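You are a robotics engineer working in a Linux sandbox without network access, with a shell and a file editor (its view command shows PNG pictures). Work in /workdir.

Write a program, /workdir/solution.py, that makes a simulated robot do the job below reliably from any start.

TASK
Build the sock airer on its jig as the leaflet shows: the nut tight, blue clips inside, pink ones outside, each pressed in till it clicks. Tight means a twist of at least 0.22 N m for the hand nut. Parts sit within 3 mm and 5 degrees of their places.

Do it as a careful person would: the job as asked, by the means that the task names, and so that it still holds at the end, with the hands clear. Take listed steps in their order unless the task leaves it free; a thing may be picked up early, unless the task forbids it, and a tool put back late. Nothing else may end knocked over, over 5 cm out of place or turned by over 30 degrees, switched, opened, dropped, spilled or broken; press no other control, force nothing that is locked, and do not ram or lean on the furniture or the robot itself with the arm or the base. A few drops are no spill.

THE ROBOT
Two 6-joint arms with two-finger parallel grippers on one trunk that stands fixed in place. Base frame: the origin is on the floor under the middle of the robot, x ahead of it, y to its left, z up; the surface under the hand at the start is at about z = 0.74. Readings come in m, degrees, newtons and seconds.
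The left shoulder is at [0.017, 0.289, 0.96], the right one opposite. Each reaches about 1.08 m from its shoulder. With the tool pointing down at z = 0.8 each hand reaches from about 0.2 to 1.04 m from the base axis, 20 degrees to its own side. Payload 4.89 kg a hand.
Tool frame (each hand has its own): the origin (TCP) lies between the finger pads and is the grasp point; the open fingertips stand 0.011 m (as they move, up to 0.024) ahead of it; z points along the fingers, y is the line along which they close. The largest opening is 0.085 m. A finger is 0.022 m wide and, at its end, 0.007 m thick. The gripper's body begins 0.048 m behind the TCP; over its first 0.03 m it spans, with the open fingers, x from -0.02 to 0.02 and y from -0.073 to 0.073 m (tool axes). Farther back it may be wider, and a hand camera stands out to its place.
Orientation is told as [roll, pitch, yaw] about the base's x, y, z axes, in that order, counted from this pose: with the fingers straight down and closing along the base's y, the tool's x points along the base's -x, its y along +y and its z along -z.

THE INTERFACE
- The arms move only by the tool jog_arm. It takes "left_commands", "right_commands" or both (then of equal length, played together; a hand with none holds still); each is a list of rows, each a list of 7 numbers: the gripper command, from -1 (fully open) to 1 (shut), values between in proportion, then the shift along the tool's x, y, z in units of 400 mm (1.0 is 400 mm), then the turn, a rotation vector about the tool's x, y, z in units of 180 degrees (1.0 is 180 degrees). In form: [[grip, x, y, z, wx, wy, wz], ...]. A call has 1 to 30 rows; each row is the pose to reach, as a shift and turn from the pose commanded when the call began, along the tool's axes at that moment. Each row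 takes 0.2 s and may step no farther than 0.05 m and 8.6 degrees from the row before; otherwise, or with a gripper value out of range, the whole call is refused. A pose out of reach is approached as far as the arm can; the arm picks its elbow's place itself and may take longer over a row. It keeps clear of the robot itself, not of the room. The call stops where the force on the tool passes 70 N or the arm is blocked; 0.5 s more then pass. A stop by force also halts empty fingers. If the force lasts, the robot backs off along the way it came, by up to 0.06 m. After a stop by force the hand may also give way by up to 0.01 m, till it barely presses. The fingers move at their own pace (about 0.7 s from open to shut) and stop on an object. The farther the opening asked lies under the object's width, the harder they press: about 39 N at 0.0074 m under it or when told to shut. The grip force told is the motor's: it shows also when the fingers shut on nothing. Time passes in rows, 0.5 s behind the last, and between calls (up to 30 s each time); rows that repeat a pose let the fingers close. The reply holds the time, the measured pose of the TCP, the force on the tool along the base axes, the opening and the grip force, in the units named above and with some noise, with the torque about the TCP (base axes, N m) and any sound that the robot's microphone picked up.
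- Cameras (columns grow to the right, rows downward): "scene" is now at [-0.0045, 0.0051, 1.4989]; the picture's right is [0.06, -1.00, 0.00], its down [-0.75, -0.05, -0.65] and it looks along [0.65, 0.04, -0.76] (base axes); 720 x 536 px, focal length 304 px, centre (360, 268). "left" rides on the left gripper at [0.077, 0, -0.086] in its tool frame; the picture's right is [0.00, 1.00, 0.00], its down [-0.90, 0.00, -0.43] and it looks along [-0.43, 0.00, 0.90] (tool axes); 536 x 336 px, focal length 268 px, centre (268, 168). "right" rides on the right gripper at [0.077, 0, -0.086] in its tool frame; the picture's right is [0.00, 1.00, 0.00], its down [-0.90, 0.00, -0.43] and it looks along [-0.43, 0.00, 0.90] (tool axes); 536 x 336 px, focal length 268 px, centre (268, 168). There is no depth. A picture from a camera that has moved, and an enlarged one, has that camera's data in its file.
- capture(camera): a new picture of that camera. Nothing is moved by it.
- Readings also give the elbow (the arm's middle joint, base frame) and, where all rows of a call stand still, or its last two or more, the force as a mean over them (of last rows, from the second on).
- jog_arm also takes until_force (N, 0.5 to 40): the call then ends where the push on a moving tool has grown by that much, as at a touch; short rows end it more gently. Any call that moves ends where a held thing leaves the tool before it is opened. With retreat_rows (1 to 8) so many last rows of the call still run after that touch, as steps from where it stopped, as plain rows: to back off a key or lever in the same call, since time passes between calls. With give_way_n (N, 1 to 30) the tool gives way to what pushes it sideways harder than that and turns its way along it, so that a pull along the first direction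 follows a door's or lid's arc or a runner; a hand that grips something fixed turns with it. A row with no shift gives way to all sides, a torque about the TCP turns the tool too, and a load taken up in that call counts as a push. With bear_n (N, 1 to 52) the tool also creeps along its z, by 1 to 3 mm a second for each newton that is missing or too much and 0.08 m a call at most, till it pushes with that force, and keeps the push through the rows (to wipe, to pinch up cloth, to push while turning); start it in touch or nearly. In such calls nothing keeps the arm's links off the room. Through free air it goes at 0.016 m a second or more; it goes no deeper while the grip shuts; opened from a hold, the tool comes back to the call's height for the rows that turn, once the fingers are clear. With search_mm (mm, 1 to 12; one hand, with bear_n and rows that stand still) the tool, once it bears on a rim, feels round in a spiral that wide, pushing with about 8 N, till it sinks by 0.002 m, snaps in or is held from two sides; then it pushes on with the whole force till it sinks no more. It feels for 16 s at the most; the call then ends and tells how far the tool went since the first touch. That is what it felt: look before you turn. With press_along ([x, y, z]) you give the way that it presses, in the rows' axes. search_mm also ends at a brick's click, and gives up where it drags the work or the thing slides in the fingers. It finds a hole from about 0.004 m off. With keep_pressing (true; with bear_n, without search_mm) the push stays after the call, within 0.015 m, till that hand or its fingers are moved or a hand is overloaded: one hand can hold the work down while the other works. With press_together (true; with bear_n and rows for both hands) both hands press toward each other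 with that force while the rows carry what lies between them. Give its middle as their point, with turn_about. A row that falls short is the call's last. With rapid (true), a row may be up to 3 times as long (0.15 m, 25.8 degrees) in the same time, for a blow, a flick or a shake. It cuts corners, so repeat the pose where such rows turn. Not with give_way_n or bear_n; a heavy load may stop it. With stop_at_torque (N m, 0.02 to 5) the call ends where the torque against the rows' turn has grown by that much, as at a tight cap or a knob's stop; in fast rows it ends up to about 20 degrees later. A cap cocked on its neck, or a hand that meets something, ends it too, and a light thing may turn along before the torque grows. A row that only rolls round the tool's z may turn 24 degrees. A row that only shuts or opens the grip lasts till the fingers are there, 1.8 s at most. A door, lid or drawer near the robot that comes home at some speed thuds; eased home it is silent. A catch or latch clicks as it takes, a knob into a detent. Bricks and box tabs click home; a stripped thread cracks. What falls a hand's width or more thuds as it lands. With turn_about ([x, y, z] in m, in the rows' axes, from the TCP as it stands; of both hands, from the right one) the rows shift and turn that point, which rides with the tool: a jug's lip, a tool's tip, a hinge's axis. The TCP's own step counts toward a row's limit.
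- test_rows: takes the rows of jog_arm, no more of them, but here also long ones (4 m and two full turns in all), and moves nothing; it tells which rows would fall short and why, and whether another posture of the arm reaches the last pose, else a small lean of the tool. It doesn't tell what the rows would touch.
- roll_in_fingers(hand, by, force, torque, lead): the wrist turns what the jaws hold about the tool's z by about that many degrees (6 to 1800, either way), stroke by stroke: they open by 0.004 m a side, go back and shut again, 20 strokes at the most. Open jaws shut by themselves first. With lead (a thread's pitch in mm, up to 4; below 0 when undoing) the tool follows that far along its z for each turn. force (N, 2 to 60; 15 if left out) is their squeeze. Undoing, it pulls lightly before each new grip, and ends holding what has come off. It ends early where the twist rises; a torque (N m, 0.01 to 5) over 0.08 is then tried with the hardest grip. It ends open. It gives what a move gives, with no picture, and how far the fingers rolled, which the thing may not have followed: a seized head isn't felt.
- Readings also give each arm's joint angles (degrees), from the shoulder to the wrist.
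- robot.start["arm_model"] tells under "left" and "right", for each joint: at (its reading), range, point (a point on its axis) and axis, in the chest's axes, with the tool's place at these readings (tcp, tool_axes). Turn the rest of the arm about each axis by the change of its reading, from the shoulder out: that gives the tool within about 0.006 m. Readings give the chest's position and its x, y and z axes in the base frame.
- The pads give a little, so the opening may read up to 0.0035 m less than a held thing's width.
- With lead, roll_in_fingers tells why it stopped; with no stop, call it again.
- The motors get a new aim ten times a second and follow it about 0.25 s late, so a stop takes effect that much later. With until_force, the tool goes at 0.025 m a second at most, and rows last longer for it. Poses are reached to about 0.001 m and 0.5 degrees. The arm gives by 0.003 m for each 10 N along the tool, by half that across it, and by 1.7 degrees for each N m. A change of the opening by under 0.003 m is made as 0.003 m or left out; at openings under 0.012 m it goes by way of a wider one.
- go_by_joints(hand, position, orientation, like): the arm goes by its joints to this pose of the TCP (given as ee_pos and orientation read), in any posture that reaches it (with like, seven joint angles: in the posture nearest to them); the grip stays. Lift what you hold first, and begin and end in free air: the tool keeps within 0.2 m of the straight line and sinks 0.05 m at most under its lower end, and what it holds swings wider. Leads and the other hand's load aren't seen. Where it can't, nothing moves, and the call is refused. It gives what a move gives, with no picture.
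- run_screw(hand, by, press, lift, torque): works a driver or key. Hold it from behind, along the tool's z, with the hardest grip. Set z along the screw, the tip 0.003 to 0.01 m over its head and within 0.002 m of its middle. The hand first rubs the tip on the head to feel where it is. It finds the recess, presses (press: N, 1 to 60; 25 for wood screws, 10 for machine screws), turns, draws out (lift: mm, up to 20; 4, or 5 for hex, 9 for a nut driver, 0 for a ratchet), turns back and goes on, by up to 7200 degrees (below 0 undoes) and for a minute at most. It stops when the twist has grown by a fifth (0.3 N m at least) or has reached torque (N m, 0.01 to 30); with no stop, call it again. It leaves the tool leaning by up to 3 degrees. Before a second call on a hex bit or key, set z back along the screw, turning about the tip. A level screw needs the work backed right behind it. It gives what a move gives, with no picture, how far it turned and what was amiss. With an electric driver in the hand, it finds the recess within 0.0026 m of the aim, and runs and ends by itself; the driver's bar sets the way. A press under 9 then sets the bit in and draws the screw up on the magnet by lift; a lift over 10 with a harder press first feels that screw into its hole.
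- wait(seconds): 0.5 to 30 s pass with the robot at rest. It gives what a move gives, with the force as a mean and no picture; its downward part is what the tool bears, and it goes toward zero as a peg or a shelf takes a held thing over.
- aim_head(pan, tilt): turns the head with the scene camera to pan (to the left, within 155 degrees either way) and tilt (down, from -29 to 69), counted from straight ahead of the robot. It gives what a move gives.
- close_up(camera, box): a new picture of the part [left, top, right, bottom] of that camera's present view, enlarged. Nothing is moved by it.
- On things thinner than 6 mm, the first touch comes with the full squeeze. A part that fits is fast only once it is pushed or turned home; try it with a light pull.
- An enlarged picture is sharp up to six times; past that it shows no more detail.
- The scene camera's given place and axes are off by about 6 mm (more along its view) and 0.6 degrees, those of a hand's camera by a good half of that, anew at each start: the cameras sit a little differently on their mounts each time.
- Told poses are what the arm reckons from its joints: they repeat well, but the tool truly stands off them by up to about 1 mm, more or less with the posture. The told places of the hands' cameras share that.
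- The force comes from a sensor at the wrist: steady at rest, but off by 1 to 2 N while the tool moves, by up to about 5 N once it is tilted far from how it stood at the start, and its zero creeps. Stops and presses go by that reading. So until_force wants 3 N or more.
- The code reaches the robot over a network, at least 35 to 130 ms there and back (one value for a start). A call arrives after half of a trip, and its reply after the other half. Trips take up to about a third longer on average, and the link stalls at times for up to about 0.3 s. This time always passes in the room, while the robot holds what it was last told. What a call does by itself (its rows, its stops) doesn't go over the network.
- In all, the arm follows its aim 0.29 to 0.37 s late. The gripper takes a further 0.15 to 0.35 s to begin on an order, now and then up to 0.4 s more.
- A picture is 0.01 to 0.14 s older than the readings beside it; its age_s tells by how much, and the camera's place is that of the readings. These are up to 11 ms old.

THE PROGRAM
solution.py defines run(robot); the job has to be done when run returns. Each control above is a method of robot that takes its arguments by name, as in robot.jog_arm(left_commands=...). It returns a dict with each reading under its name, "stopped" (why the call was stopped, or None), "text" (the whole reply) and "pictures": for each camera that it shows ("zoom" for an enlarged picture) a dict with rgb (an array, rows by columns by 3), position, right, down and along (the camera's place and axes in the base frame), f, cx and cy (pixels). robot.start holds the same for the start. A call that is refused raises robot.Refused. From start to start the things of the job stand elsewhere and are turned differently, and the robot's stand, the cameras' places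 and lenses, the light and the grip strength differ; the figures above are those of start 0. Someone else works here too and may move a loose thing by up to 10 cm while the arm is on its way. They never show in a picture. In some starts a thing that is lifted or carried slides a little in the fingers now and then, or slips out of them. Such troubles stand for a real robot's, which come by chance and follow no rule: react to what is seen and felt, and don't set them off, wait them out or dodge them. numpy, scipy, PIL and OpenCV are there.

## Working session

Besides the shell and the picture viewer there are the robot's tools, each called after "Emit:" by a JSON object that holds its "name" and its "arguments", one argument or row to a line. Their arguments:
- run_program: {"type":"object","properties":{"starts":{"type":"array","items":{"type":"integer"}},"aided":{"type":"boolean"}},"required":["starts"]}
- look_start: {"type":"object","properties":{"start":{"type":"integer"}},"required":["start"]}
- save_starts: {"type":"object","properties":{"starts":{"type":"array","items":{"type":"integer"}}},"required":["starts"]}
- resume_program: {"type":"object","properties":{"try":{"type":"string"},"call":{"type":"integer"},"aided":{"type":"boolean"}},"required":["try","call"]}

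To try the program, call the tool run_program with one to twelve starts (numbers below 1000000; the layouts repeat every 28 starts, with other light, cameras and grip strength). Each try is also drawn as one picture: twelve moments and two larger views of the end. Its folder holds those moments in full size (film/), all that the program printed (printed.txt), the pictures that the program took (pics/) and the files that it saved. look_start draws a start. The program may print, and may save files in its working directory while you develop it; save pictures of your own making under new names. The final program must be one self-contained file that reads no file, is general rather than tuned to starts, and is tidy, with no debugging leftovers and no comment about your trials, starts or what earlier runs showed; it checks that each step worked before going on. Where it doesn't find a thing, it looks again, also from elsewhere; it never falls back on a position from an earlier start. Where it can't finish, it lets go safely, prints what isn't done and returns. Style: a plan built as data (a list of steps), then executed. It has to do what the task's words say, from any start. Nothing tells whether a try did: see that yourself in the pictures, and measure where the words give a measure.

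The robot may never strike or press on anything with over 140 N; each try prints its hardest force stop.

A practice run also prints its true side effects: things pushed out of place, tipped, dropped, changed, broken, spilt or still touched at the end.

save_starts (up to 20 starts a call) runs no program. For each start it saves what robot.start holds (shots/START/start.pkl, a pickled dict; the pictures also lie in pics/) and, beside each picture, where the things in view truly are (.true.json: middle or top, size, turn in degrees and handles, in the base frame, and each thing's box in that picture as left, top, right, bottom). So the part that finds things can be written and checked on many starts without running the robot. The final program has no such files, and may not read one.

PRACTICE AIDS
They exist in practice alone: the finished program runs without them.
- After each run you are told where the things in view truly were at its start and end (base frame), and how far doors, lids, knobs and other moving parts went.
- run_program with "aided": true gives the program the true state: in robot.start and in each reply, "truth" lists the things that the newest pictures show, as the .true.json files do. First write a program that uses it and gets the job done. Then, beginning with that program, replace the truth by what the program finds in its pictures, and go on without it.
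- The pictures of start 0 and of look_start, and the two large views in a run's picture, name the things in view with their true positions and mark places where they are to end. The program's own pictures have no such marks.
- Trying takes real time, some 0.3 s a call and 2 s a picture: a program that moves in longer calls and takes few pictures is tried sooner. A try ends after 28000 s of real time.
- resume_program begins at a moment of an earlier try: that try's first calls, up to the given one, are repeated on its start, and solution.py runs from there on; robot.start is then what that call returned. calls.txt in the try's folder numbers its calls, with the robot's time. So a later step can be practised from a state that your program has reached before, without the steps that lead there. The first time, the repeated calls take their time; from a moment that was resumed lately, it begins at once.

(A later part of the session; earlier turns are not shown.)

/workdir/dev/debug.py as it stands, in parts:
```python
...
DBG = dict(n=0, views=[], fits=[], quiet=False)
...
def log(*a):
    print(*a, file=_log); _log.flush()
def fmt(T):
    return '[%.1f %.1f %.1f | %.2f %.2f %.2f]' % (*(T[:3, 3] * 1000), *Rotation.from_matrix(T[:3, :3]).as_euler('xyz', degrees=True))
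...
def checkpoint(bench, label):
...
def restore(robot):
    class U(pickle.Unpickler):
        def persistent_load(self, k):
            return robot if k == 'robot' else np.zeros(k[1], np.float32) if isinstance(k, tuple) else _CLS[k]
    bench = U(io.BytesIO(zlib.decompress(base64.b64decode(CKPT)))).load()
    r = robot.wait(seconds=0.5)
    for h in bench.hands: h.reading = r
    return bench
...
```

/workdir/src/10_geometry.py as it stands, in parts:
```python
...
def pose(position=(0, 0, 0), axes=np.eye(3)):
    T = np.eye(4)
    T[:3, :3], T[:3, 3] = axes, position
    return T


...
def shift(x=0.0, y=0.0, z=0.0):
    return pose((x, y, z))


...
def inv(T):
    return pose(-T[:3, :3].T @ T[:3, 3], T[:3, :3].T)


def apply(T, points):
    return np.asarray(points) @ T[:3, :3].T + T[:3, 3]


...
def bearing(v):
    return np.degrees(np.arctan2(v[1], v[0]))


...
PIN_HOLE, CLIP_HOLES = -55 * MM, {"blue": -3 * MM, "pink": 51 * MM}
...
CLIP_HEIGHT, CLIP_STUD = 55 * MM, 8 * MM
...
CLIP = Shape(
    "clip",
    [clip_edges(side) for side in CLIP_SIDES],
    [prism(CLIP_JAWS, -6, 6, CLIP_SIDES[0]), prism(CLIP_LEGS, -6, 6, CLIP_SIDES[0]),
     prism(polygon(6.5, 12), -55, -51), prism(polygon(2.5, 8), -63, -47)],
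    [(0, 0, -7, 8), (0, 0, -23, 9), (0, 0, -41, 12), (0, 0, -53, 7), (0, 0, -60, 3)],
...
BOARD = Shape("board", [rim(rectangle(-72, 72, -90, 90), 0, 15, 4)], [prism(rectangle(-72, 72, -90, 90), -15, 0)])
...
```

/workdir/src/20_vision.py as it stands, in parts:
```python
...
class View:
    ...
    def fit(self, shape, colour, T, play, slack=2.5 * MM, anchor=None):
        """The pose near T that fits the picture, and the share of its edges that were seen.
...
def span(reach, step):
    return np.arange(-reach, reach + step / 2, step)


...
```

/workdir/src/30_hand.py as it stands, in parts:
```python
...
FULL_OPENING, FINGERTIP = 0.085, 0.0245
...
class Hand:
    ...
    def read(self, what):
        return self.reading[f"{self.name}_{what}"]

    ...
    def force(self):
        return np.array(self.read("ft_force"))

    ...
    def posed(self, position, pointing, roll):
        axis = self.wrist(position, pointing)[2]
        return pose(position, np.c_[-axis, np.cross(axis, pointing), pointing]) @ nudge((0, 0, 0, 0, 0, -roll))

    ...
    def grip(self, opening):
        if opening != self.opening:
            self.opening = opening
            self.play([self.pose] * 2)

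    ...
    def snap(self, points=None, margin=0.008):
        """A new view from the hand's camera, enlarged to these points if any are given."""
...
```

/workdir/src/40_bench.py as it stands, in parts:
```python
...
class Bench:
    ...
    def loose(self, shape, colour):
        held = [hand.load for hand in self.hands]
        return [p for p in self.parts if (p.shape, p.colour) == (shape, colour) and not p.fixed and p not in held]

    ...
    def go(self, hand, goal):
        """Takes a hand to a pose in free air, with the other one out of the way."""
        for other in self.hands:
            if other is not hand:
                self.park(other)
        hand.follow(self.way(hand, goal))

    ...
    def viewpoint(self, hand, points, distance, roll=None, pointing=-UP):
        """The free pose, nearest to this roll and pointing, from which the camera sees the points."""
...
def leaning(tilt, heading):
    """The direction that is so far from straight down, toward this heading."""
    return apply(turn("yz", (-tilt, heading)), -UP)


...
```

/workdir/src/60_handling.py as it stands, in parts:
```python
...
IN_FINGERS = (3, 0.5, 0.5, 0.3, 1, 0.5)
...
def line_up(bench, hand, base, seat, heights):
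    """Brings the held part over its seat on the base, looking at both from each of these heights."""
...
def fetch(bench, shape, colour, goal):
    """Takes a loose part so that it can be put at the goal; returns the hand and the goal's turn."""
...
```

```bash
cd /workdir && for f in dev/debug.py dev/try1.py dev/try2.py dev/build.sh dev/resume.sh dev/ed.py dev/lib.py dev/show.py dev/plan_test.py; do echo "=== $f"; cat $f; done; ls runs; ls runs/017_start19; cat runs/017_start19/log.txt | tail -60
```

```text
=== dev/debug.py


# ---- development hooks
import pickle, time
np.set_printoptions(suppress=True, precision=2, linewidth=200)
DBG = dict(n=0, views=[], fits=[], quiet=False)
_log = open('log.txt', 'w')
def log(*a):
    print(*a, file=_log); _log.flush()
def fmt(T):
    return '[%.1f %.1f %.1f | %.2f %.2f %.2f]' % (*(T[:3, 3] * 1000), *Rotation.from_matrix(T[:3, :3]).as_euler('xyz', degrees=True))
_vinit = View.__init__
def _init(self, picture, *a, **k):
    _vinit(self, picture, *a, **k); self.picture = picture
View.__init__ = _init
_fit = View.fit
def _fit2(self, shape, colour, T, play, *a, **k):
    R, seen = _fit(self, shape, colour, T, play, *a, **k)
    DBG['n'] += 1
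    pts = self.edges(shape, R)[0]
    log('  fit', DBG['n'], shape.name, colour, fmt(R), 'seen %.2f of %d' % (seen, len(pts)), 'f %.0f' % self.f)
    if not any(v is self.picture for v in DBG['views']): DBG['views'].append(self.picture)
    DBG['fits'].append(dict(n=DBG['n'], picture=self.picture, grey=self.grey, camera=self.camera, blockers=self.blockers, shape=shape.name, colour=colour, T=T, play=play, a=a, k=k, R=R, seen=seen))
    return R, seen
View.fit = _fit2
_play = Hand.play
def _play2(self, path, **o):
    r = _play(self, path, **o)
    if DBG['quiet'] and not r: return r
    extra = [l for l in self.reading['text'].split('\n') if not l.startswith(('t:', 'left_', 'right_', 'left j', 'right j', 'chest', 'head'))]
    log('    t%.1f' % self.reading['t'], self.name[0], len(path), o or '', self.read('ee_pos'), self.read('orientation'), 'F', self.read('ft_force'), 'w', self.read('grip_width'), self.read('finger_force'), ' | '.join(extra)[:400].replace("the force on the tool changed by as much as was asked; the commanded pose now lies on the row's line, as far along as the tool got", 'touch'))
    return r
Hand.play = _play2
_settle = Hand.settle
def _settle2(self, goal, key=(0, 0, 0)):
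    n = self.robot.calls; DBG['quiet'] = True
    try: _settle(self, goal, key)
    finally: DBG['quiet'] = False
    log('    settle x%d' % (self.robot.calls - n), self.read('ee_pos'), self.read('orientation'), 'key err', 1000 * (apply(self.pose, key) - apply(goal, key)), 'ang %.2f' % apart(self.pose, goal)[1])
Hand.settle = _settle2
_solve = solve_mount
def solve_mount(views, poses, level=None):
    j, m = _solve(views, poses, level); log('MOUNT jig', fmt(j), 'err', fmt(inv(CAMERA_MOUNT) @ m), len(views)); return j, m
def _wrap(name, before=None, after=None):
    f = globals()[name]
    def g(*a, **k):
        if before: log(name.upper(), before(*a, **k))
        r = f(*a, **k)
        if after: log(name.upper(), '->', after(r, *a, **k))
        return r
    globals()[name] = g
    for s in globals().get('PLAN', []):
        pass
_wrap('take_stock', after=lambda r, b, v: ' '.join('%s%d' % (c[0] + s.name[0], len(b.loose(s, c))) for s, c, n in KINDS + [(BOARD, 'wood', 1)]))
def fmt_grasp(g):
    return 'cost %.0f %s %s at %s tool %s hold %s rolls %.0f %.0f spare %.3f %.3f' % (g.cost, g.hand.name, g.part, fmt(g.part.pose), fmt(g.tool @ DOWNWARD), fmt(g.hold @ DOWNWARD), g.hand.roll(g.tool), g.hand.roll(g.goal @ inv(g.hold)), g.hand.spare_reach(g.tool), g.hand.spare_reach(g.goal @ inv(g.hold)))
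_wrap('choose_route', after=lambda r, *a, **k: '\n   then '.join(map(fmt_grasp, r)))
_wrap('measure_hold', before=None, after=lambda r, h, *a: fmt(h.hold @ DOWNWARD) + ' key %s' % (apply(h.hold, h.load.shape.key) * 1000))
_wrap('pick', after=lambda r, b, g: fmt(g.hand.hold @ DOWNWARD) + ' key %s' % (apply(g.hand.hold, g.part.shape.key) * 1000))
_wrap('line_up', after=lambda r, b, h, base, seat, *a: 'in seat frame %s key err %s' % (fmt(inv(base.pose @ seat) @ h.pose @ h.hold), 1000 * (apply(inv(base.pose @ seat) @ h.pose @ h.hold, h.load.shape.key) - h.load.shape.key)))
_tinit = Trouble.__init__
def _t2(self, *a):
    _tinit(self, *a); log('TROUBLE', *a)
Trouble.__init__ = _t2
import io, zlib, base64
_CK = {}
_CLS = dict(Bench=Bench, Hand=Hand, Part=Part, View=View, **{'S' + s.name: s for s in list(globals().values()) if isinstance(s, Shape)})
class _Robot:
    def __init__(self, robot): self._r = robot; self.calls = globals().get('CKPT_CALL', 0)
    def __getattr__(self, name):
        f = getattr(self._r, name)
        if name in ('start', 'Refused'): return f
        def g(**k):
            self.calls += 1
            r = f(**k)
            if name not in ('jog_arm', 'capture', 'close_up', 'wait', 'aim_head'):
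                log('    CALL', name, k, ' | '.join(l for l in r['text'].split('\n') if not l.startswith(('t:', 'left_', 'right_', 'left j', 'right j', 'chest', 'head'))), *[r.get(k.get('hand', 'left') + '_' + w) for w in ('ee_pos', 'orientation', 'ft_force', 'wrist_torque', 'grip_width')])
            if r.get('truth'): DBG['truth'] = r['truth']
            return r
        return g
def checkpoint(bench, label):
    class P(pickle.Pickler):
        def persistent_id(self, o):
            if isinstance(o, _Robot): return 'robot'
            if isinstance(o, np.ndarray) and o.size > 100000: return ('zeros', o.shape)
            for k, v in _CLS.items():
                if v is o: return k
    f = io.BytesIO(); P(f, protocol=2).dump(bench)
    _CK[bench.robot.calls] = (label, zlib.compress(f.getvalue())); log('CHECKPOINT', bench.robot.calls, label)
    pickle.dump(_CK, open('checkpoints.pkl', 'wb'))
def restore(robot):
    class U(pickle.Unpickler):
        def persistent_load(self, k):
            return robot if k == 'robot' else np.zeros(k[1], np.float32) if isinstance(k, tuple) else _CLS[k]
    bench = U(io.BytesIO(zlib.decompress(base64.b64decode(CKPT)))).load()
    r = robot.wait(seconds=0.5)
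    for h in bench.hands: h.reading = r
    return bench
_run = run
def run(robot):
    robot = _Robot(robot)
    t0 = time.time(); c0 = time.process_time()
    try:
        _run(robot)
    finally:
        log('REAL %.0f s, cpu %.0f s' % (time.time() - t0, time.process_time() - c0))
        for p in DBG['views']:
            if 'png' not in p: p['png'] = cv2.imencode('.jpg', p['rgb'][..., ::-1], [cv2.IMWRITE_JPEG_QUALITY, 96, cv2.IMWRITE_JPEG_SAMPLING_FACTOR, cv2.IMWRITE_JPEG_SAMPLING_FACTOR_444])[1]
        slim = {id(p): {k: v for k, v in p.items() if k != 'rgb'} for p in DBG['views']}
        pickle.dump([dict(f, picture=slim[id(f['picture'])], blockers=[b.astype(np.float32) for b in f['blockers']]) for f in DBG['fits']], open('fits.pkl', 'wb'))
=== dev/try1.py
def run(robot):
    b = Bench(robot)
    find_jig(b); log('jig', fmt(b.jig.pose), fmt(b.leaflet))
    calibrate(b, 'left')
    calibrate(b, 'right')
    find_parts(b)
    for p in b.parts: log('PART', p, fmt(p.pose))
    for k in range(6):
        checkpoint(b, 'arm %d' % k)
        fit_arm(b, k)
        log('RESULT', fmt(inv(b.jig.pose @ arm_seat(k)) @ b.built['arm', k].pose))
    checkpoint(b, 'nut')
    seat = shift(z=ARM_HEIGHT + NUT_HEIGHT)
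    hand, way = fetch(b, NUT, 'yellow', b.jig.pose @ seat)
    line_up(b, hand, b.jig, seat @ way, (0.03, 0.017))
    checkpoint(b, 'over stud')
    hand.feel(-UP * 0.008, 4, 0.5 * MM)
    log('NUT', fmt(inv(b.jig.pose @ seat) @ hand.pose @ hand.hold))
    checkpoint(b, 'on stud')
    for k in range(4):
        hand.reading = robot.roll_in_fingers(hand=hand.name, by=360 if k == 0 else 1800, lead=1.25, torque=0.3)
        log('NUT', fmt(inv(b.jig.pose @ seat) @ hand.pose @ hand.hold))
        hand.snap(apply(b.jig.pose @ seat, NUT.points), 0.02)
        log([t for t in DBG['truth'] if 'nut' in str(t)] if isinstance(DBG['truth'], list) else DBG['truth'])
=== dev/try2.py
def survey(b, hand):
    pts = apply(b.jig.pose, np.c_[polygon(0.15, 12), np.zeros(12)])
    b.go(hand, b.viewpoint(hand, pts, 0.36)); hand.grip(FULL_OPENING)
    for k in range(6):
        arm = b.built['arm', k]
        view = hand.snap(arm.points, 0.015).behind(b.solids([arm, b.jig], 1 * MM))
        T = view.best_of(ARM, 'green', [arm.pose @ shift(PIN_HOLE) @ turn('z', a) @ shift(-PIN_HOLE) for a in span(5, 0.5)], 1 * MM)
        arm.pose, seen = view.fit(ARM, 'green', T, (2, 2, 2, .3, .3, 2))
        log('ARM', k, fmt(inv(b.jig.pose @ arm_seat(k)) @ arm.pose))
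def run(robot):
    b = restore(robot); hand = b.hands[0]; nut = hand.load
    seat = shift(z=ARM_HEIGHT + NUT_HEIGHT)
    hand.feel(-UP * 0.006, 4, 0.5 * MM)
    log('NUT', fmt(inv(b.jig.pose @ seat) @ hand.pose @ hand.hold))
    for k in range(6):
        hand.reading = robot.roll_in_fingers(hand=hand.name, by=1800, lead=1.25, torque=0.3)
        if hand.reading['stopped']: break
    hand.load = None; hand.opening = 0.05; nut.fixed = True; nut.pose = b.jig.pose @ seat
    hand.move(raised(hand.pose, 0.04))
    nut.pose, seen = hand.snap(nut.points).fit(NUT, 'yellow', nut.pose, (2, 2, 5, 1, 1, .01))
    log('NUT', fmt(inv(b.jig.pose @ seat) @ nut.pose))
    checkpoint(b, 'tight')
    survey(b, hand)
    hand.grip(0.036)
    for k in (1, 2):
        arm = b.built['arm', k]
        S = b.jig.pose @ arm_seat(k)
        T = S @ shift(0.045, 0, FINGERTIP - 0.009) @ DOWNWARD
        b.go(hand, raised(T, 0.02)); hand.move(T)
        for j in range(6): hand.move(S @ shift(0, -0.004 - 0.0012 * j) @ inv(S) @ T)
        hand.move(T); hand.move(raised(T, 0.03))
    survey(b, hand)
    checkpoint(b, 'straight')
    arm = b.built['arm', 0]
    seat = shift(CLIP_HOLES['blue'], 0, CLIP_HEIGHT)
    hand, way = fetch(b, CLIP, 'blue', arm.pose @ seat)
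    line_up(b, hand, arm, seat @ way, (CLIP_STUD + 0.016, CLIP_STUD + 0.002))
    checkpoint(b, 'over hole')
    goal = arm.pose @ seat @ way @ inv(hand.hold)
    for j in range(30):
        h0 = hand.pose
        R = h0[:3, :3]
        hand.reading = robot.jog_arm(**{hand.name + '_commands': [[1, *(R.T @ (0, 0, -0.001) / 0.4), 0, 0, 0]]})
        log('PRESS %.1f' % ((hand.pose[2, 3] - goal[2, 3]) * 1000), hand.force, hand.read('wrist_torque'), [l for l in hand.reading['text'].split('\n') if not l.startswith(('t:', 'left', 'right', 'chest', 'head'))], [k for k in hand.reading if not k.startswith(('left', 'right', 'chest', 'head'))] if j == 0 or 'click' in hand.reading['text'] else '')
        if hand.force[2] > 38: break
    measure_hold(hand, hand.snap(apply(hand.pose @ hand.hold, CLIP.points)))
=== dev/build.sh
#!/bin/sh
# build.sh [try-file] : development build
cd /workdir && cat src/*.py $1 dev/debug.py > solution.py && python -m py_compile solution.py && python -m pyflakes solution.py 2>/dev/null | head
=== dev/resume.sh
#!/bin/sh
# resume.sh run call try-file
cd /workdir && dev/build.sh $3 && python - <<EOF
import pickle,base64
c=pickle.load(open('runs/$1/checkpoints.pkl','rb'))[$2]
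open('solution.py','a').write('\nCKPT_CALL=$2\nCKPT_LABEL=%r\nCKPT=%r\n'%(c[0],base64.b64encode(c[1])))
print(c[0])
EOF
=== dev/ed.py
def sub(path, old, new, n=1):
    path = '/workdir/' + path
    s = open(path).read(); assert s.count(old) == n, (path, old, s.count(old)); open(path, 'w').write(s.replace(old, new))
def between(path, a, b, new):
    path = '/workdir/' + path
    s = open(path).read(); assert s.count(a) == 1, (a, s.count(a)); i = s.index(a); j = len(s) if b is None else s.index(b, i + 1)
    open(path, 'w').write(s[:i] + new + s[j:])
G, V, H, B, P, K, S = ['src/' + n for n in ('10_geometry.py', '20_vision.py', '30_hand.py', '40_bench.py', '50_parts.py', '60_handling.py', '70_steps.py')]
=== dev/lib.py
# offline access to the program's pieces
import glob, json, pickle, cv2, numpy as np
np.set_printoptions(suppress=True, precision=3, linewidth=200)
exec(compile(''.join(open(f).read() for f in sorted(glob.glob('/workdir/src/*.py'))), 'src', 'exec'))
def load_pic(path):
    path = path.replace('.png', '').replace('.json', '')
    j = json.load(open(path + '.json'))
    j['rgb'] = cv2.imread(path + '.png')[..., ::-1].copy()
    return j
def fmt(T):
    return '[%.1f %.1f %.1f | %.2f %.2f %.2f]' % (*(T[:3, 3] * 1000), *Rotation.from_matrix(T[:3, :3]).as_euler('xyz', degrees=True))
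def load_fits(run):
    F = pickle.load(open(f'/workdir/runs/{run}/fits.pkl', 'rb'))
    return {f['n']: f for f in F}
def view_of(f):
    p = f['picture']
    if 'rgb' not in p: p['rgb'] = cv2.imdecode(p['png'], 1)[..., ::-1].copy()
    v = View(p, f['grey'], f['camera'], f['blockers']); v.picture = p
    return v
SHAPES = {s.name: s for s in list(globals().values()) if isinstance(s, Shape)}
def draw(v, items, scale=2, gain=None):
    rgb = v.picture['rgb']
    gain = gain or min(3, 200 / np.percentile(rgb, 97))
    im = cv2.resize((rgb[..., ::-1] * gain).clip(0, 255).astype(np.uint8), None, fx=scale, fy=scale, interpolation=cv2.INTER_CUBIC)
    for shape, T, col in items:
        pts = v.edges(shape, T)[0]
        if len(pts):
            for u in (v.project(apply(T, pts)) + 0.5) * scale - 0.5:
                cv2.circle(im, tuple(np.round(u * 8).astype(int)), 6, col, -1, cv2.LINE_AA, 3)
    return im
=== dev/show.py
import sys
exec(open('/workdir/dev/lib.py').read())
# show.py run scale cols n...
F=load_fits(sys.argv[1]); sc=float(sys.argv[2]); cols=int(sys.argv[3]); ims=[]
for n in sys.argv[4:]:
    f=F[int(n.rstrip('r'))]; s=SHAPES[f['shape']]
    im=draw(view_of(f),[] if n.endswith('r') else [(s,f['T'],(255,0,255)),(s,f['R'],(0,255,255))],sc); cv2.putText(im,n,(4,16),0,0.6,(0,0,255),2); ims.append(im)
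while len(ims)%cols: ims.append(ims[0]*0)
cv2.imwrite('/workdir/tmp/a.png',np.vstack([np.hstack(ims[k:k+cols]) for k in range(0,len(ims),cols)]))
=== dev/plan_test.py
import sys,time,types
exec(open('/workdir/dev/lib.py').read())
def make(s):
    st=pickle.load(open(f'/workdir/shots/{s}/start.pkl','rb'))
    b=Bench(types.SimpleNamespace(start=st))
    for h in b.hands:
        h.reading=dict(st); h.reading[h.name+'_ee_pos']=h.rest[:3,3]
    pic=st['pictures']['scene']; v=View(pic,grey_of({"rgb": pic["rgb"][len(pic["rgb"]) // 3:, 180:-180]}))
    m=spot_jig(v,.818); m[:2]=np.round(m[:2]/.025)*.025
    b.jig=Part(JIG,None,pose(m)@turn('z',30),True); b.parts=[b.jig]
    things={}
    for c in ('scene','left','right'):
        for t in json.load(open(f'/workdir/shots/{s}/pics/000_{c}.true.json'))['things']: things[tuple(t['centre'])]=t
    for t in things.values():
        sh,col,top={'airer arm':(ARM,'green',.752),'hand nut':(NUT,'yellow',.764),'sock clip':(CLIP,'pink',.81)}[t['name']]
        b.parts.append(Part(sh,col,pose((*t['centre'][:2],top))@turn('z',t['yaw'])))
    b.parts.append(Part(NUT,'yellow',pose((*(m[:2]+(.24,.09)),.764))))
    b.ground=[p for q in b.parts for p in q.points[:,:2]]
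    return b,v
def short(g):
    G=inv(g.hold); lean=np.degrees(np.arcsin(G[2,0])); cant=apart(g.tool@g.hold,g.part.pose)[1]
    return '%s%.0f(x%.0f l%.0f c%.0f)'%(g.hand.name[0],g.cost,apply(G,(0,0,.0185))[0]*1000,lean,cant if cant<20 else 0)
if __name__=='__main__':
  for s in map(int,sys.argv[1:]):
    b,v=make(s); t=time.time(); out=[]
    near=min((np.linalg.norm(p.points[:,:2]-b.jig.pose[:2,3],axis=1).min()) for p in b.loose(ARM,'green'))
    for k in range(6):
        goal=b.jig.pose@arm_seat(k); parts=sorted(b.loose(ARM,'green'),key=lambda p:apart(p.pose,goal)[0])
        if not parts: break
        try: r=choose_route(b,parts,goal)
        except Trouble: out.append('NONE'); break
        if r[0].cost>25 or len(r)>1: out.append('+'.join(map(short,r)))
        r[0].part.pose=goal; r[0].part.fixed=True
    if b.loose(NUT,'yellow'):
        try: out.append('nut '+'+'.join(map(short,choose_route(b,b.loose(NUT,'yellow'),b.jig.pose@shift(z=.036)))))
        except Trouble: out.append('nut NONE')
    for k in range(6):
        goal=b.jig.pose@arm_seat(k)@shift(.051,0,.055)
        try:
            r=choose_route(b,sorted(b.loose(CLIP,'pink'),key=lambda p:-apart(p.pose,goal)[0])[:2],goal)
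            if r[0].cost>22 or len(r)>1: out.append('pink%d '%k+'+'.join(map(short,r)))
        except (Trouble,KeyError): out.append('pink%d NONE'%k)
    print(s,b.jig.pose[:2,3],'near %.3f'%near,' '.join(out),'%.0fs'%(time.time()-t),flush=True)
003_start0
004_start0
005_start19
006_start19
007_start19
008_start19
009_start19
010_start12
010_start18
010_start4
010_start7
011_start19
012_start19
013_start19
014_start19
015_start19
016_start19
017_start19
calls.txt
checkpoints.pkl
film
film.png
fits.pkl
log.txt
pics
printed.txt
solution.py
ARM 3 [-0.5 1.2 -0.4 | -0.04 0.00 1.71]
  fit 12 arm green [555.4 -42.8 829.9 | 0.03 0.18 -148.60] seen 0.93 of 174 f 829
ARM 4 [-0.1 0.8 0.5 | 0.14 0.17 0.96]
  fit 13 arm green [626.9 -82.6 830.2 | -0.03 0.27 -87.65] seen 0.96 of 54 f 840
ARM 5 [0.5 1.5 1.0 | 0.02 0.16 1.90]
CHECKPOINT 228 straight
CHOOSE_ROUTE -> cost 3 left blue clip at [504.9 -150.7 809.6 | 0.01 0.00 149.45] tool [504.9 -150.7 813.1 | -0.01 -0.00 -30.55] hold [-0.0 0.0 3.5 | 0.00 -0.00 180.00] rolls 11 -3 spare 0.191 0.115
    t535.2 l 2  [0.6248, -0.0008, 1.0806] [-0.3, -0.2, 80.6] F [0.7, 0.8, 0.1] w 0.0238 0.1 
    t539.1 l 16  [0.5045, -0.1517, 0.8486] [-0.4, 0.1, -30.6] F [1.3, 0.5, 0.7] w 0.0238 0.1 
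  fit 14 clip blue [504.0 -152.0 807.5 | 0.01 0.08 149.63] seen 1.00 of 124 f 1110
  fit 15 clip blue [504.3 -152.1 807.0 | 0.02 0.13 149.80] seen 1.00 of 124 f 1110
    settle x2 [0.5041, -0.1527, 0.8461] [0.4, -0.1, -30.1] key err [-0.11 -0.44  0.62] ang 0.43
    t544.0 l 12 {'until_force': 5} [0.5049, -0.1517, 0.8101] [0.4, 0.0, -30.1] F [1.1, 0.0, 1.1] w 0.0238 0.0 
    t545.4 l 2  [0.5049, -0.1518, 0.8101] [0.4, 0.0, -30.1] F [1.1, 0.1, 1.1] w 0.0119 36.6 
    t546.6 l 3 {'until_force': 15} [0.505, -0.1519, 0.8248] [0.4, 0.0, -30.1] F [1.1, 0.2, 0.0] w 0.0119 36.6 
PICK -> [0.3 0.0 3.1 | 0.00 -0.00 180.00] key [ 0.32  0.   66.12]
    t550.5 l 16  [0.6926, -0.0408, 0.9126] [0.3, 0.0, -29.2] F [1.1, 0.4, 0.6] w 0.0119 37.0 
  fit 16 clip blue [689.9 -39.5 908.6 | -0.32 4.90 150.88] seen 0.69 of 124 f 469
MEASURE_HOLD -> [3.0 -0.2 4.0 | 0.02 4.90 179.89] key [-2.35 -0.19 66.78]
  fit 17 arm green [695.1 -40.8 830.7 | 0.13 0.38 -29.11] seen 1.00 of 55 f 469
    settle x2 [0.6957, -0.0412, 0.8998] [0.3, 5.5, -29.2] key err [-0.22  0.23  0.38] ang 0.30
  fit 18 clip blue [692.7 -39.7 895.8 | -0.23 -0.48 150.99] seen 0.56 of 124 f 478
MEASURE_HOLD -> [2.9 -0.2 4.3 | -0.09 5.02 179.78] key [-2.6  -0.25 67.07]
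  fit 19 arm green [695.3 -40.7 830.7 | 0.13 0.38 -29.13] seen 0.81 of 42 f 478
    settle x0 [0.6957, -0.0412, 0.8998] [0.3, 5.5, -29.2] key err [-0.28 -0.09  0.04] ang 0.19
LINE_UP -> in seat frame [0.2 0.3 10.0 | -0.11 -0.10 0.13] key err [ 0.26  0.19 10.03]
CHECKPOINT 241 over hole
PRESS 8.8 [ 1.2 -0.1  0.6] [-0.03, 0.17, 0.01] [] ['stopped', 'text', 't', 'truth', 'pictures']
PRESS 8.0 [1.2 0.1 0.7] [-0.05, 0.16, 0.01] [] 
PRESS 6.9 [1.1 0.2 0.7] [-0.05, 0.15, 0.01] [] 
PRESS 5.7 [1.2 0.3 0.6] [-0.07, 0.16, 0.02] [] 
PRESS 4.7 [1.6 0.2 0.7] [-0.06, 0.22, 0.02] [] 
PRESS 4.8 [1.1 0.4 0.8] [-0.09, 0.14, 0.02] [] 
PRESS 3.0 [1.7 0.3 0.7] [-0.07, 0.24, 0.02] [] 
PRESS 2.9 [ 1.4 -0.2  3.3] [0.01, 0.22, 0.01] [] 
PRESS 2.9 [1.1 0.4 5.5] [-0.05, 0.21, 0.02] [] 
PRESS 2.9 [0.9 0.7 7.4] [-0.04, 0.28, 0.02] [] 
PRESS 2.9 [0.8 1.  9.5] [-0.05, 0.33, 0.02] [] 
PRESS 2.9 [ 0.3  0.8 11.3] [0.03, 0.32, 0.02] [] 
PRESS 2.9 [ 0.6 -0.8 13. ] [-0.04, 0.38, 0.01] [] 
PRESS 2.8 [-0.2  1.  15.5] [0.03, 0.39, 0.01] [] 
PRESS 2.8 [-0.3 -0.3 16.5] [-0.01, 0.37, 0.01] [] 
PRESS 2.8 [-0.7  1.1 19.1] [0.09, 0.45, 0.01] [] 
PRESS 2.8 [-0.6  0.1 20.6] [0.0, 0.47, 0.02] [] 
PRESS 2.8 [-0.7 -0.3 20.7] [0.03, 0.42, 0.02] [] 
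PRESS 2.8 [-0.9 -0.1 22.4] [0.0, 0.48, 0.02] [] 
PRESS 2.7 [ 0.3  0.9 26. ] [-0.06, 0.41, 0.01] [] 
PRESS 2.7 [ 0.5  0.5 26. ] [-0.03, 0.41, 0.01] [] 
PRESS 2.7 [ 0.4  0.6 29.5] [-0.04, 0.48, 0.01] [] 
PRESS 2.8 [ 0.2  0.7 31.4] [-0.02, 0.5, 0.01] [] 
PRESS 2.7 [ 0.4  0.6 33.3] [-0.02, 0.47, 0.02] [] 
PRESS 2.7 [ 0.7 -0.1 33. ] [0.03, 0.45, 0.01] [] 
PRESS 2.2 [ 1.8 -0.5 34.1] [0.03, 0.49, 0.02] [] 
PRESS 1.9 [ 3.2 -0.4 35.8] [0.01, 0.44, 0.01] [] 
PRESS 1.5 [ 4.  -0.8 37.2] [-0.01, 0.38, 0.0] [] 
PRESS 1.3 [ 3.9 -1.3 37. ] [-0.01, 0.36, 0.01] [] 
PRESS 0.9 [ 4.8 -1.9 37.8] [-0.04, 0.32, 0.02] [] 
  fit 20 clip blue [696.6 -42.4 886.9 | -0.34 -1.09 151.03] seen 0.69 of 124 f 876
MEASURE_HOLD -> [2.9 -0.3 4.0 | 0.23 3.41 179.77] key [-0.83 -0.03 66.88]
REAL 229 s, cpu 2 s
```

```bash
cd /workdir && python dev/show.py 017_start19 1.6 2 14r 14 16r 20r && cat runs/017_start19/printed.txt | head -20
```

```text
(no output)
```

View /workdir/tmp/a.png

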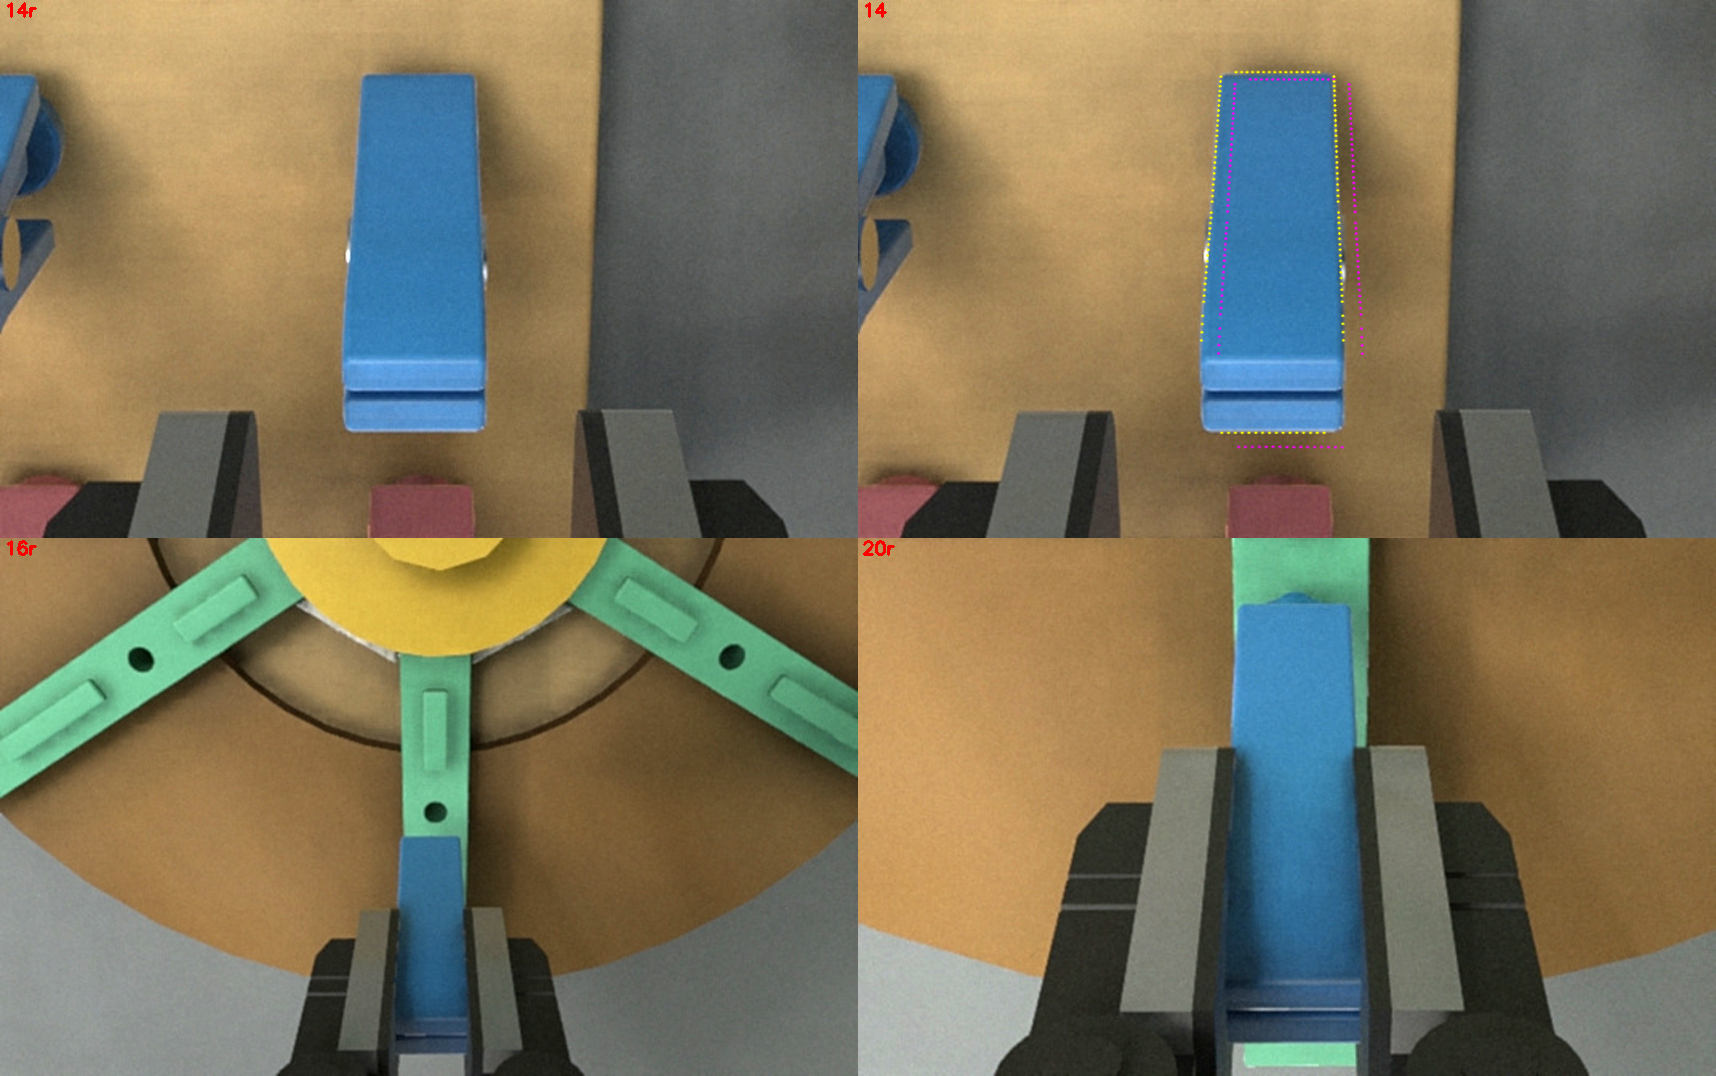

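```bash
cd /workdir && cat > dev/try3.py <<'EOF'
def extra(hand): return [l for l in hand.reading['text'].split('\n') if not l.startswith(('t:', 'left', 'right', 'chest', 'head'))]
def run(robot):
    global LYING, IN_FINGERS
    b = restore(robot); hand = b.hands[0]
    board = b.loose(BOARD, 'wood')[0]; log('board', fmt(board.pose))
    for c in b.loose(CLIP, 'blue') + b.loose(CLIP, 'pink'): log(c, fmt(inv(board.pose) @ c.pose))
    clip = min(b.loose(CLIP, 'blue'), key=lambda c: np.linalg.norm(c.pose[:2, 3] - (.505, -.151)))
    hand = b.hands[1]
    hand.grip(FULL_OPENING)
    for tilt, head in ((50, 0), (50, 90), (50, 180), (50, 270), (0, 0)):
        try:
            z = leaning(tilt, bearing(clip.pose[:3, 0]) + head)
            rolls = span(150, 10)
            roll = min(rolls, key=lambda r: hand.posed(clip.pose[:3, 3], z, r)[2, 0])
            b.go(hand, b.viewpoint(hand, clip.points, 0.2, roll, z))
            hand.snap(clip.points, 0.015).fit(CLIP, 'blue', clip.pose, (3, 3, .01, .01, .01, 3))
        except Trouble as e: log(e)
    LYING = (20, 20, 0.01, 0.01, 0.01, 10); IN_FINGERS = (.001,) * 6
    def mh(hand, view): view.fit(CLIP, 'blue', hand.pose @ hand.hold, IN_FINGERS)
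    globals()['measure_hold'] = mh
    arm = b.built['arm', 0]
    seat = shift(CLIP_HOLES['blue'], 0, CLIP_HEIGHT)
    hand, way = fetch(b, CLIP, 'blue', arm.pose @ seat)
    mh(hand, hand.snap(apply(hand.pose @ hand.hold, CLIP.points)))
    line_up(b, hand, arm, seat @ way, (CLIP_STUD + 0.016, CLIP_STUD + 0.002))
    checkpoint(b, 'over hole')
    goal = arm.pose @ seat @ way @ inv(hand.hold)
    for j in range(30):
        R = hand.pose[:3, :3]
        hand.reading = robot.jog_arm(**{hand.name + '_commands': [[1, *(R.T @ (0, 0, -0.001) / 0.4), 0, 0, 0]]})
        log('PRESS %.1f' % ((hand.pose[2, 3] - goal[2, 3]) * 1000), hand.force, hand.read('wrist_torque'), extra(hand))
        if hand.force[2] > 30: break
    mh(hand, hand.snap(apply(hand.pose @ hand.hold, CLIP.points)))
    log([t for t in DBG['truth'] if 'clip' in str(t)] if isinstance(DBG['truth'], list) else DBG['truth'])
EOF
dev/resume.sh 017_start19 228 dev/try3.py
```

```text
straight
```

Emit:
{"name": "resume_program", "arguments": {
  "try": "017_start19",
  "call": 228,
  "aided": true
}}

```text
start 19: the program ran to its end; ended at 614 s after 59 calls; force stops 0; side effects: sa blue5 is still touched; picture: runs/018_start19/film.png
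truly, at the start (base frame, m): airer arm middle [0.551, 0.167, 0.747], turned 11.0 degrees; airer arm middle [0.407, 0.237, 0.747], turned -134.0 degrees; airer arm middle [0.544, 0.29, 0.747], turned 20.0 degrees; airer arm middle [0.724, 0.283, 0.747], turned -19.0 degrees; airer arm middle [0.564, 0.42, 0.747], turned -12.0 degrees; airer arm middle [0.612, 0.546, 0.747], turned -5.0 degrees; sock clip middle [0.523, -0.323, 0.778], turned -30.0 degrees; sock clip middle [0.479, -0.296, 0.778], turned -30.0 degrees; sock clip middle [0.457, -0.23, 0.778], turned -30.0 degrees; sock clip middle [0.547, -0.283, 0.778], turned -30.0 degrees; sock clip middle [0.504, -0.151, 0.778], turned -30.0 degrees; sock clip middle [0.48, -0.191, 0.778], turned -30.0 degrees; sock clip middle [0.549, -0.177, 0.778], turned -30.0 degrees; sock clip middle [0.502, -0.257, 0.778], turned -30.0 degrees; sock clip middle [0.57, -0.243, 0.778], turned -30.0 degrees; sock clip middle [0.525, -0.217, 0.778], turned -30.0 degrees
truly, at the end (base frame, m): airer arm middle [0.628, -0.082, 0.825], turned -87.0 degrees; airer arm middle [0.625, 0.081, 0.825], turned 91.0 degrees; airer arm middle [0.695, 0.041, 0.825], turned 32.0 degrees; airer arm middle [0.697, -0.04, 0.825], turned -29.0 degrees; airer arm middle [0.555, 0.038, 0.825], turned 152.0 degrees; airer arm middle [0.556, -0.042, 0.825], turned -148.0 degrees; sock clip middle [0.523, -0.323, 0.778], turned -30.0 degrees; sock clip middle [0.479, -0.296, 0.778], turned -30.0 degrees; sock clip middle [0.457, -0.23, 0.778], turned -30.0 degrees; sock clip middle [0.547, -0.283, 0.778], turned -30.0 degrees; sock clip middle [0.694, -0.039, 0.854], turned -29.0 degrees; sock clip middle [0.48, -0.191, 0.778], turned -30.0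 degrees; sock clip middle [0.549, -0.177, 0.778], turned -30.0 degrees; sock clip middle [0.502, -0.257, 0.778], turned -30.0 degrees; sock clip middle [0.57, -0.243, 0.778], turned -30.0 degrees; sock clip middle [0.525, -0.217, 0.778], turned -30.0 degrees
```

```bash
cd /workdir && cut -c1-260 runs/018_start19/log.txt; python dev/show.py 018_start19 1.2 3 1 2 3 4 5 6 8 9 13
```

```text
board [514.6 -236.5 754.6 | 0.01 0.00 149.45]
blue clip [-52.0 23.0 55.0 | 0.00 0.00 0.00]
blue clip [-52.0 69.0 55.0 | 0.00 0.00 0.00]
blue clip [0.0 69.0 55.0 | 0.00 0.00 0.00]
blue clip [52.0 -69.0 55.0 | 0.00 0.00 0.00]
blue clip [52.0 -23.0 55.0 | 0.00 0.00 0.00]
blue clip [52.0 23.0 55.0 | 0.00 0.00 0.00]
pink clip [-52.0 -69.0 55.0 | 0.00 0.00 0.00]
pink clip [-52.0 -23.0 55.0 | 0.00 0.00 0.00]
pink clip [0.0 -69.0 55.0 | 0.00 0.00 0.00]
pink clip [0.0 -23.0 55.0 | 0.00 0.00 0.00]
pink clip [0.0 23.0 55.0 | 0.00 0.00 0.00]
pink clip [52.0 69.0 55.0 | 0.00 0.00 0.00]
    t539.5 l 20  [0.3605, 0.6002, 1.0781] [-0.3, -0.1, -0.3] F [1.4, 0.1, 0.5] w 0.0853 0.0 
    t545.3 r 26  [0.5531, -0.178, 0.8789] [7.5, -49.7, 139.6] F [-0.3, 0.0, 0.2] w 0.0853 0.0 
  fit 1 clip blue [503.0 -150.1 809.6 | 0.01 0.00 150.02] seen 0.49 of 124 f 804
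    t554.5 r 38  [0.4624, -0.1543, 0.8857] [19.6, -4.4, -126.7] F [0.7, -0.4, -0.2] w 0.0853 0.0 
  fit 2 clip blue [504.2 -151.1 809.6 | 0.01 0.00 146.91] seen 0.59 of 124 f 1146
    t558.4 r 15  [0.4596, -0.118, 0.8794] [-5.6, -49.5, -23.3] F [0.1, -1.7, 0.4] w 0.0853 0.1 
  fit 3 clip blue [505.2 -151.8 809.6 | 0.01 0.00 149.69] seen 0.94 of 124 f 810
    t562.5 r 16  [0.4763, -0.1972, 0.8791] [2.6, -50.1, 56.2] F [0.2, -1.2, -0.5] w 0.0853 0.1 
  fit 4 clip blue [504.9 -149.5 809.6 | 0.01 0.00 151.26] seen 0.51 of 123 f 845
    t568.8 r 27  [0.4818, -0.1797, 0.8879] [0.0, -0.1, -133.7] F [0.4, -0.4, -0.2] w 0.0853 0.1 
  fit 5 clip blue [504.0 -150.9 809.6 | 0.01 -0.00 151.41] seen 0.25 of 117 f 1179
CHOOSE_ROUTE -> cost 1 right blue clip at [504.9 -150.7 809.6 | 0.01 0.00 149.45] tool [504.9 -150.7 813.1 | -0.01 -0.00 -30.55] hold [-0.0 0.0 3.5 | 0.00 -0.00 180.00] rolls -47 -49 spare 0.214 0.160
    t570.8 r 2  [0.4818, -0.1796, 0.8879] [0.0, -0.1, -133.7] F [0.5, -0.4, -0.6] w 0.0238 0.1 
    t574.4 r 15  [0.5048, -0.1502, 0.8475] [-0.1, -0.1, -30.3] F [0.3, -0.3, -0.1] w 0.0238 0.0 
  fit 6 clip blue [504.3 -151.2 809.6 | 0.01 0.00 149.22] seen 0.85 of 124 f 1133
  fit 7 clip blue [504.3 -151.2 809.6 | 0.01 0.00 149.29] seen 0.85 of 124 f 1133
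    settle x3 [0.5047, -0.1515, 0.8478] [0.4, 0.2, -30.9] key err [ 0.39 -0.13 -0.27] ang 0.50
    t580.1 r 12 {'until_force': 5} [0.5052, -0.1514, 0.813] [0.3, 0.2, -30.9] F [0.5, -0.2, 0.0] w 0.0238 0.0 
    t581.8 r 2  [0.5052, -0.1514, 0.813] [0.4, 0.2, -30.9] F [0.6, -0.2, -0.1] w 0.0119 36.8 
    t583.0 r 3 {'until_force': 15} [0.5052, -0.1514, 0.827] [0.4, 0.2, -30.9] F [0.5, -0.5, -1.0] w 0.0119 36.7 
PICK -> [0.9 0.0 3.4 | 0.00 -0.00 180.00] key [ 0.86  0.   66.43]
  fit 8 clip blue [504.5 -150.9 823.6 | -0.40 -0.20 149.10] seen 0.55 of 124 f 858
    t587.0 r 16  [0.6934, -0.041, 0.9128] [0.1, 0.4, -29.5] F [0.6, -0.2, -0.2] w 0.0119 36.4 
  fit 9 clip blue [692.6 -40.6 909.4 | -0.10 -0.40 150.50] seen 0.53 of 124 f 490
  fit 10 arm green [696.3 -40.3 830.8 | 0.13 0.38 -29.12] seen 1.00 of 45 f 490
    settle x4 [0.6947, -0.0392, 0.8996] [0.1, 0.4, -29.3] key err [-0.07  0.34  0.39] ang 0.18
  fit 11 clip blue [693.9 -38.8 896.2 | -0.10 -0.40 150.70] seen 0.54 of 124 f 492
  fit 12 arm green [697.1 -40.4 830.9 | 0.13 0.38 -29.17] seen 1.00 of 34 f 492
    settle x1 [0.6959, -0.0403, 0.8995] [0.5, 0.6, -29.3] key err [ 0.34 -0.13  0.2 ] ang 0.46
LINE_UP -> in seat frame [-0.5 0.3 10.2 | -0.38 -0.22 -0.13] key err [-0.3  -0.08 10.2 ]
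CHECKPOINT 259 over hole
PRESS 9.1 [0.7 0.1 0. ] [-0.02, 0.11, -0.01] []
PRESS 8.3 [ 0.6  0.5 -0.1] [-0.07, 0.11, -0.02] []
PRESS 7.4 [ 0.8  0.2 -0.3] [-0.03, 0.14, -0.01] []
PRESS 6.4 [0.8 0.4 0.3] [-0.04, 0.16, -0.01] []
PRESS 6.2 [0.5 0.1 2.5] [0.02, 0.17, -0.02] []
PRESS 6.0 [0.  0.  4.2] [0.03, 0.19, -0.01] []
PRESS 5.9 [-2.1 -0.1  7.1] [-0.03, 0.32, -0.02] []
PRESS 1.8 [-0.1  0.1 -0.1] [0.06, 0.17, -0.01] []
PRESS 0.8 [ 0.1 -0.3  0.1] [0.07, 0.13, 0.0] []
PRESS 0.1 [-1.8  0.   1.2] [0.05, 0.25, 0.0] []
PRESS -0.1 [-0.6  1.4  2. ] [0.17, 0.22, -0.01] []
PRESS -0.2 [-0.6  0.4  4.2] [0.12, 0.2, -0.01] []
PRESS -0.2 [-0.8  0.2  6.3] [0.08, 0.22, -0.01] []
PRESS -0.3 [-1.2  0.1  8.3] [0.07, 0.25, -0.01] []
PRESS -0.3 [-1.5 -0.2 10.3] [0.06, 0.29, -0.01] []
PRESS -0.4 [-2.1 -0.4 12.1] [0.06, 0.29, -0.01] []
PRESS -1.0 [-4.1 -0.4 13. ] [0.0, 0.31, 0.01] ['heard: snap']
PRESS -1.0 [-5.6 -0.8 14.8] [-0.04, 0.34, 0.02] []
PRESS -1.0 [-6.5 -1.1 16.9] [-0.05, 0.31, 0.02] []
PRESS -1.0 [-6.2  0.7 18.2] [0.05, 0.38, 0.02] []
PRESS -1.0 [-6.9 -1.4 20.8] [-0.03, 0.41, 0.02] []
PRESS -1.0 [-7.2  0.4 22.4] [0.03, 0.41, 0.02] []
PRESS -1.0 [-7.5 -1.9 24.5] [-0.03, 0.49, 0.03] []
PRESS -1.0 [-8.1 -0.3 26.3] [0.05, 0.44, 0.02] []
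PRESS -1.0 [-8.9 -2.4 28.4] [-0.02, 0.43, 0.03] []
PRESS -1.0 [-6.6 -0.2 29.6] [0.03, 0.4, 0.04] []
PRESS -1.1 [-9.3 -2.6 32.8] [-0.05, 0.48, 0.04] []
  fit 13 clip blue [694.9 -39.2 884.8 | -0.50 -0.70 150.70] seen 0.56 of 124 f 858
[{'name': 'sock clip', 'centre': [0.523, -0.323, 0.778], 'size': [0.021, 0.013, 0.063], 'yaw': -30.0, 'tilt': 0, 'foot_top_z': [0.747, 0.81]}, {'name': 'sock clip', 'centre': [0.479, -0.296, 0.778], 'size': [0.021, 0.013, 0.063], 'yaw': -30.0, 'tilt': 0, 'foot
REAL 72 s, cpu 2 s
```

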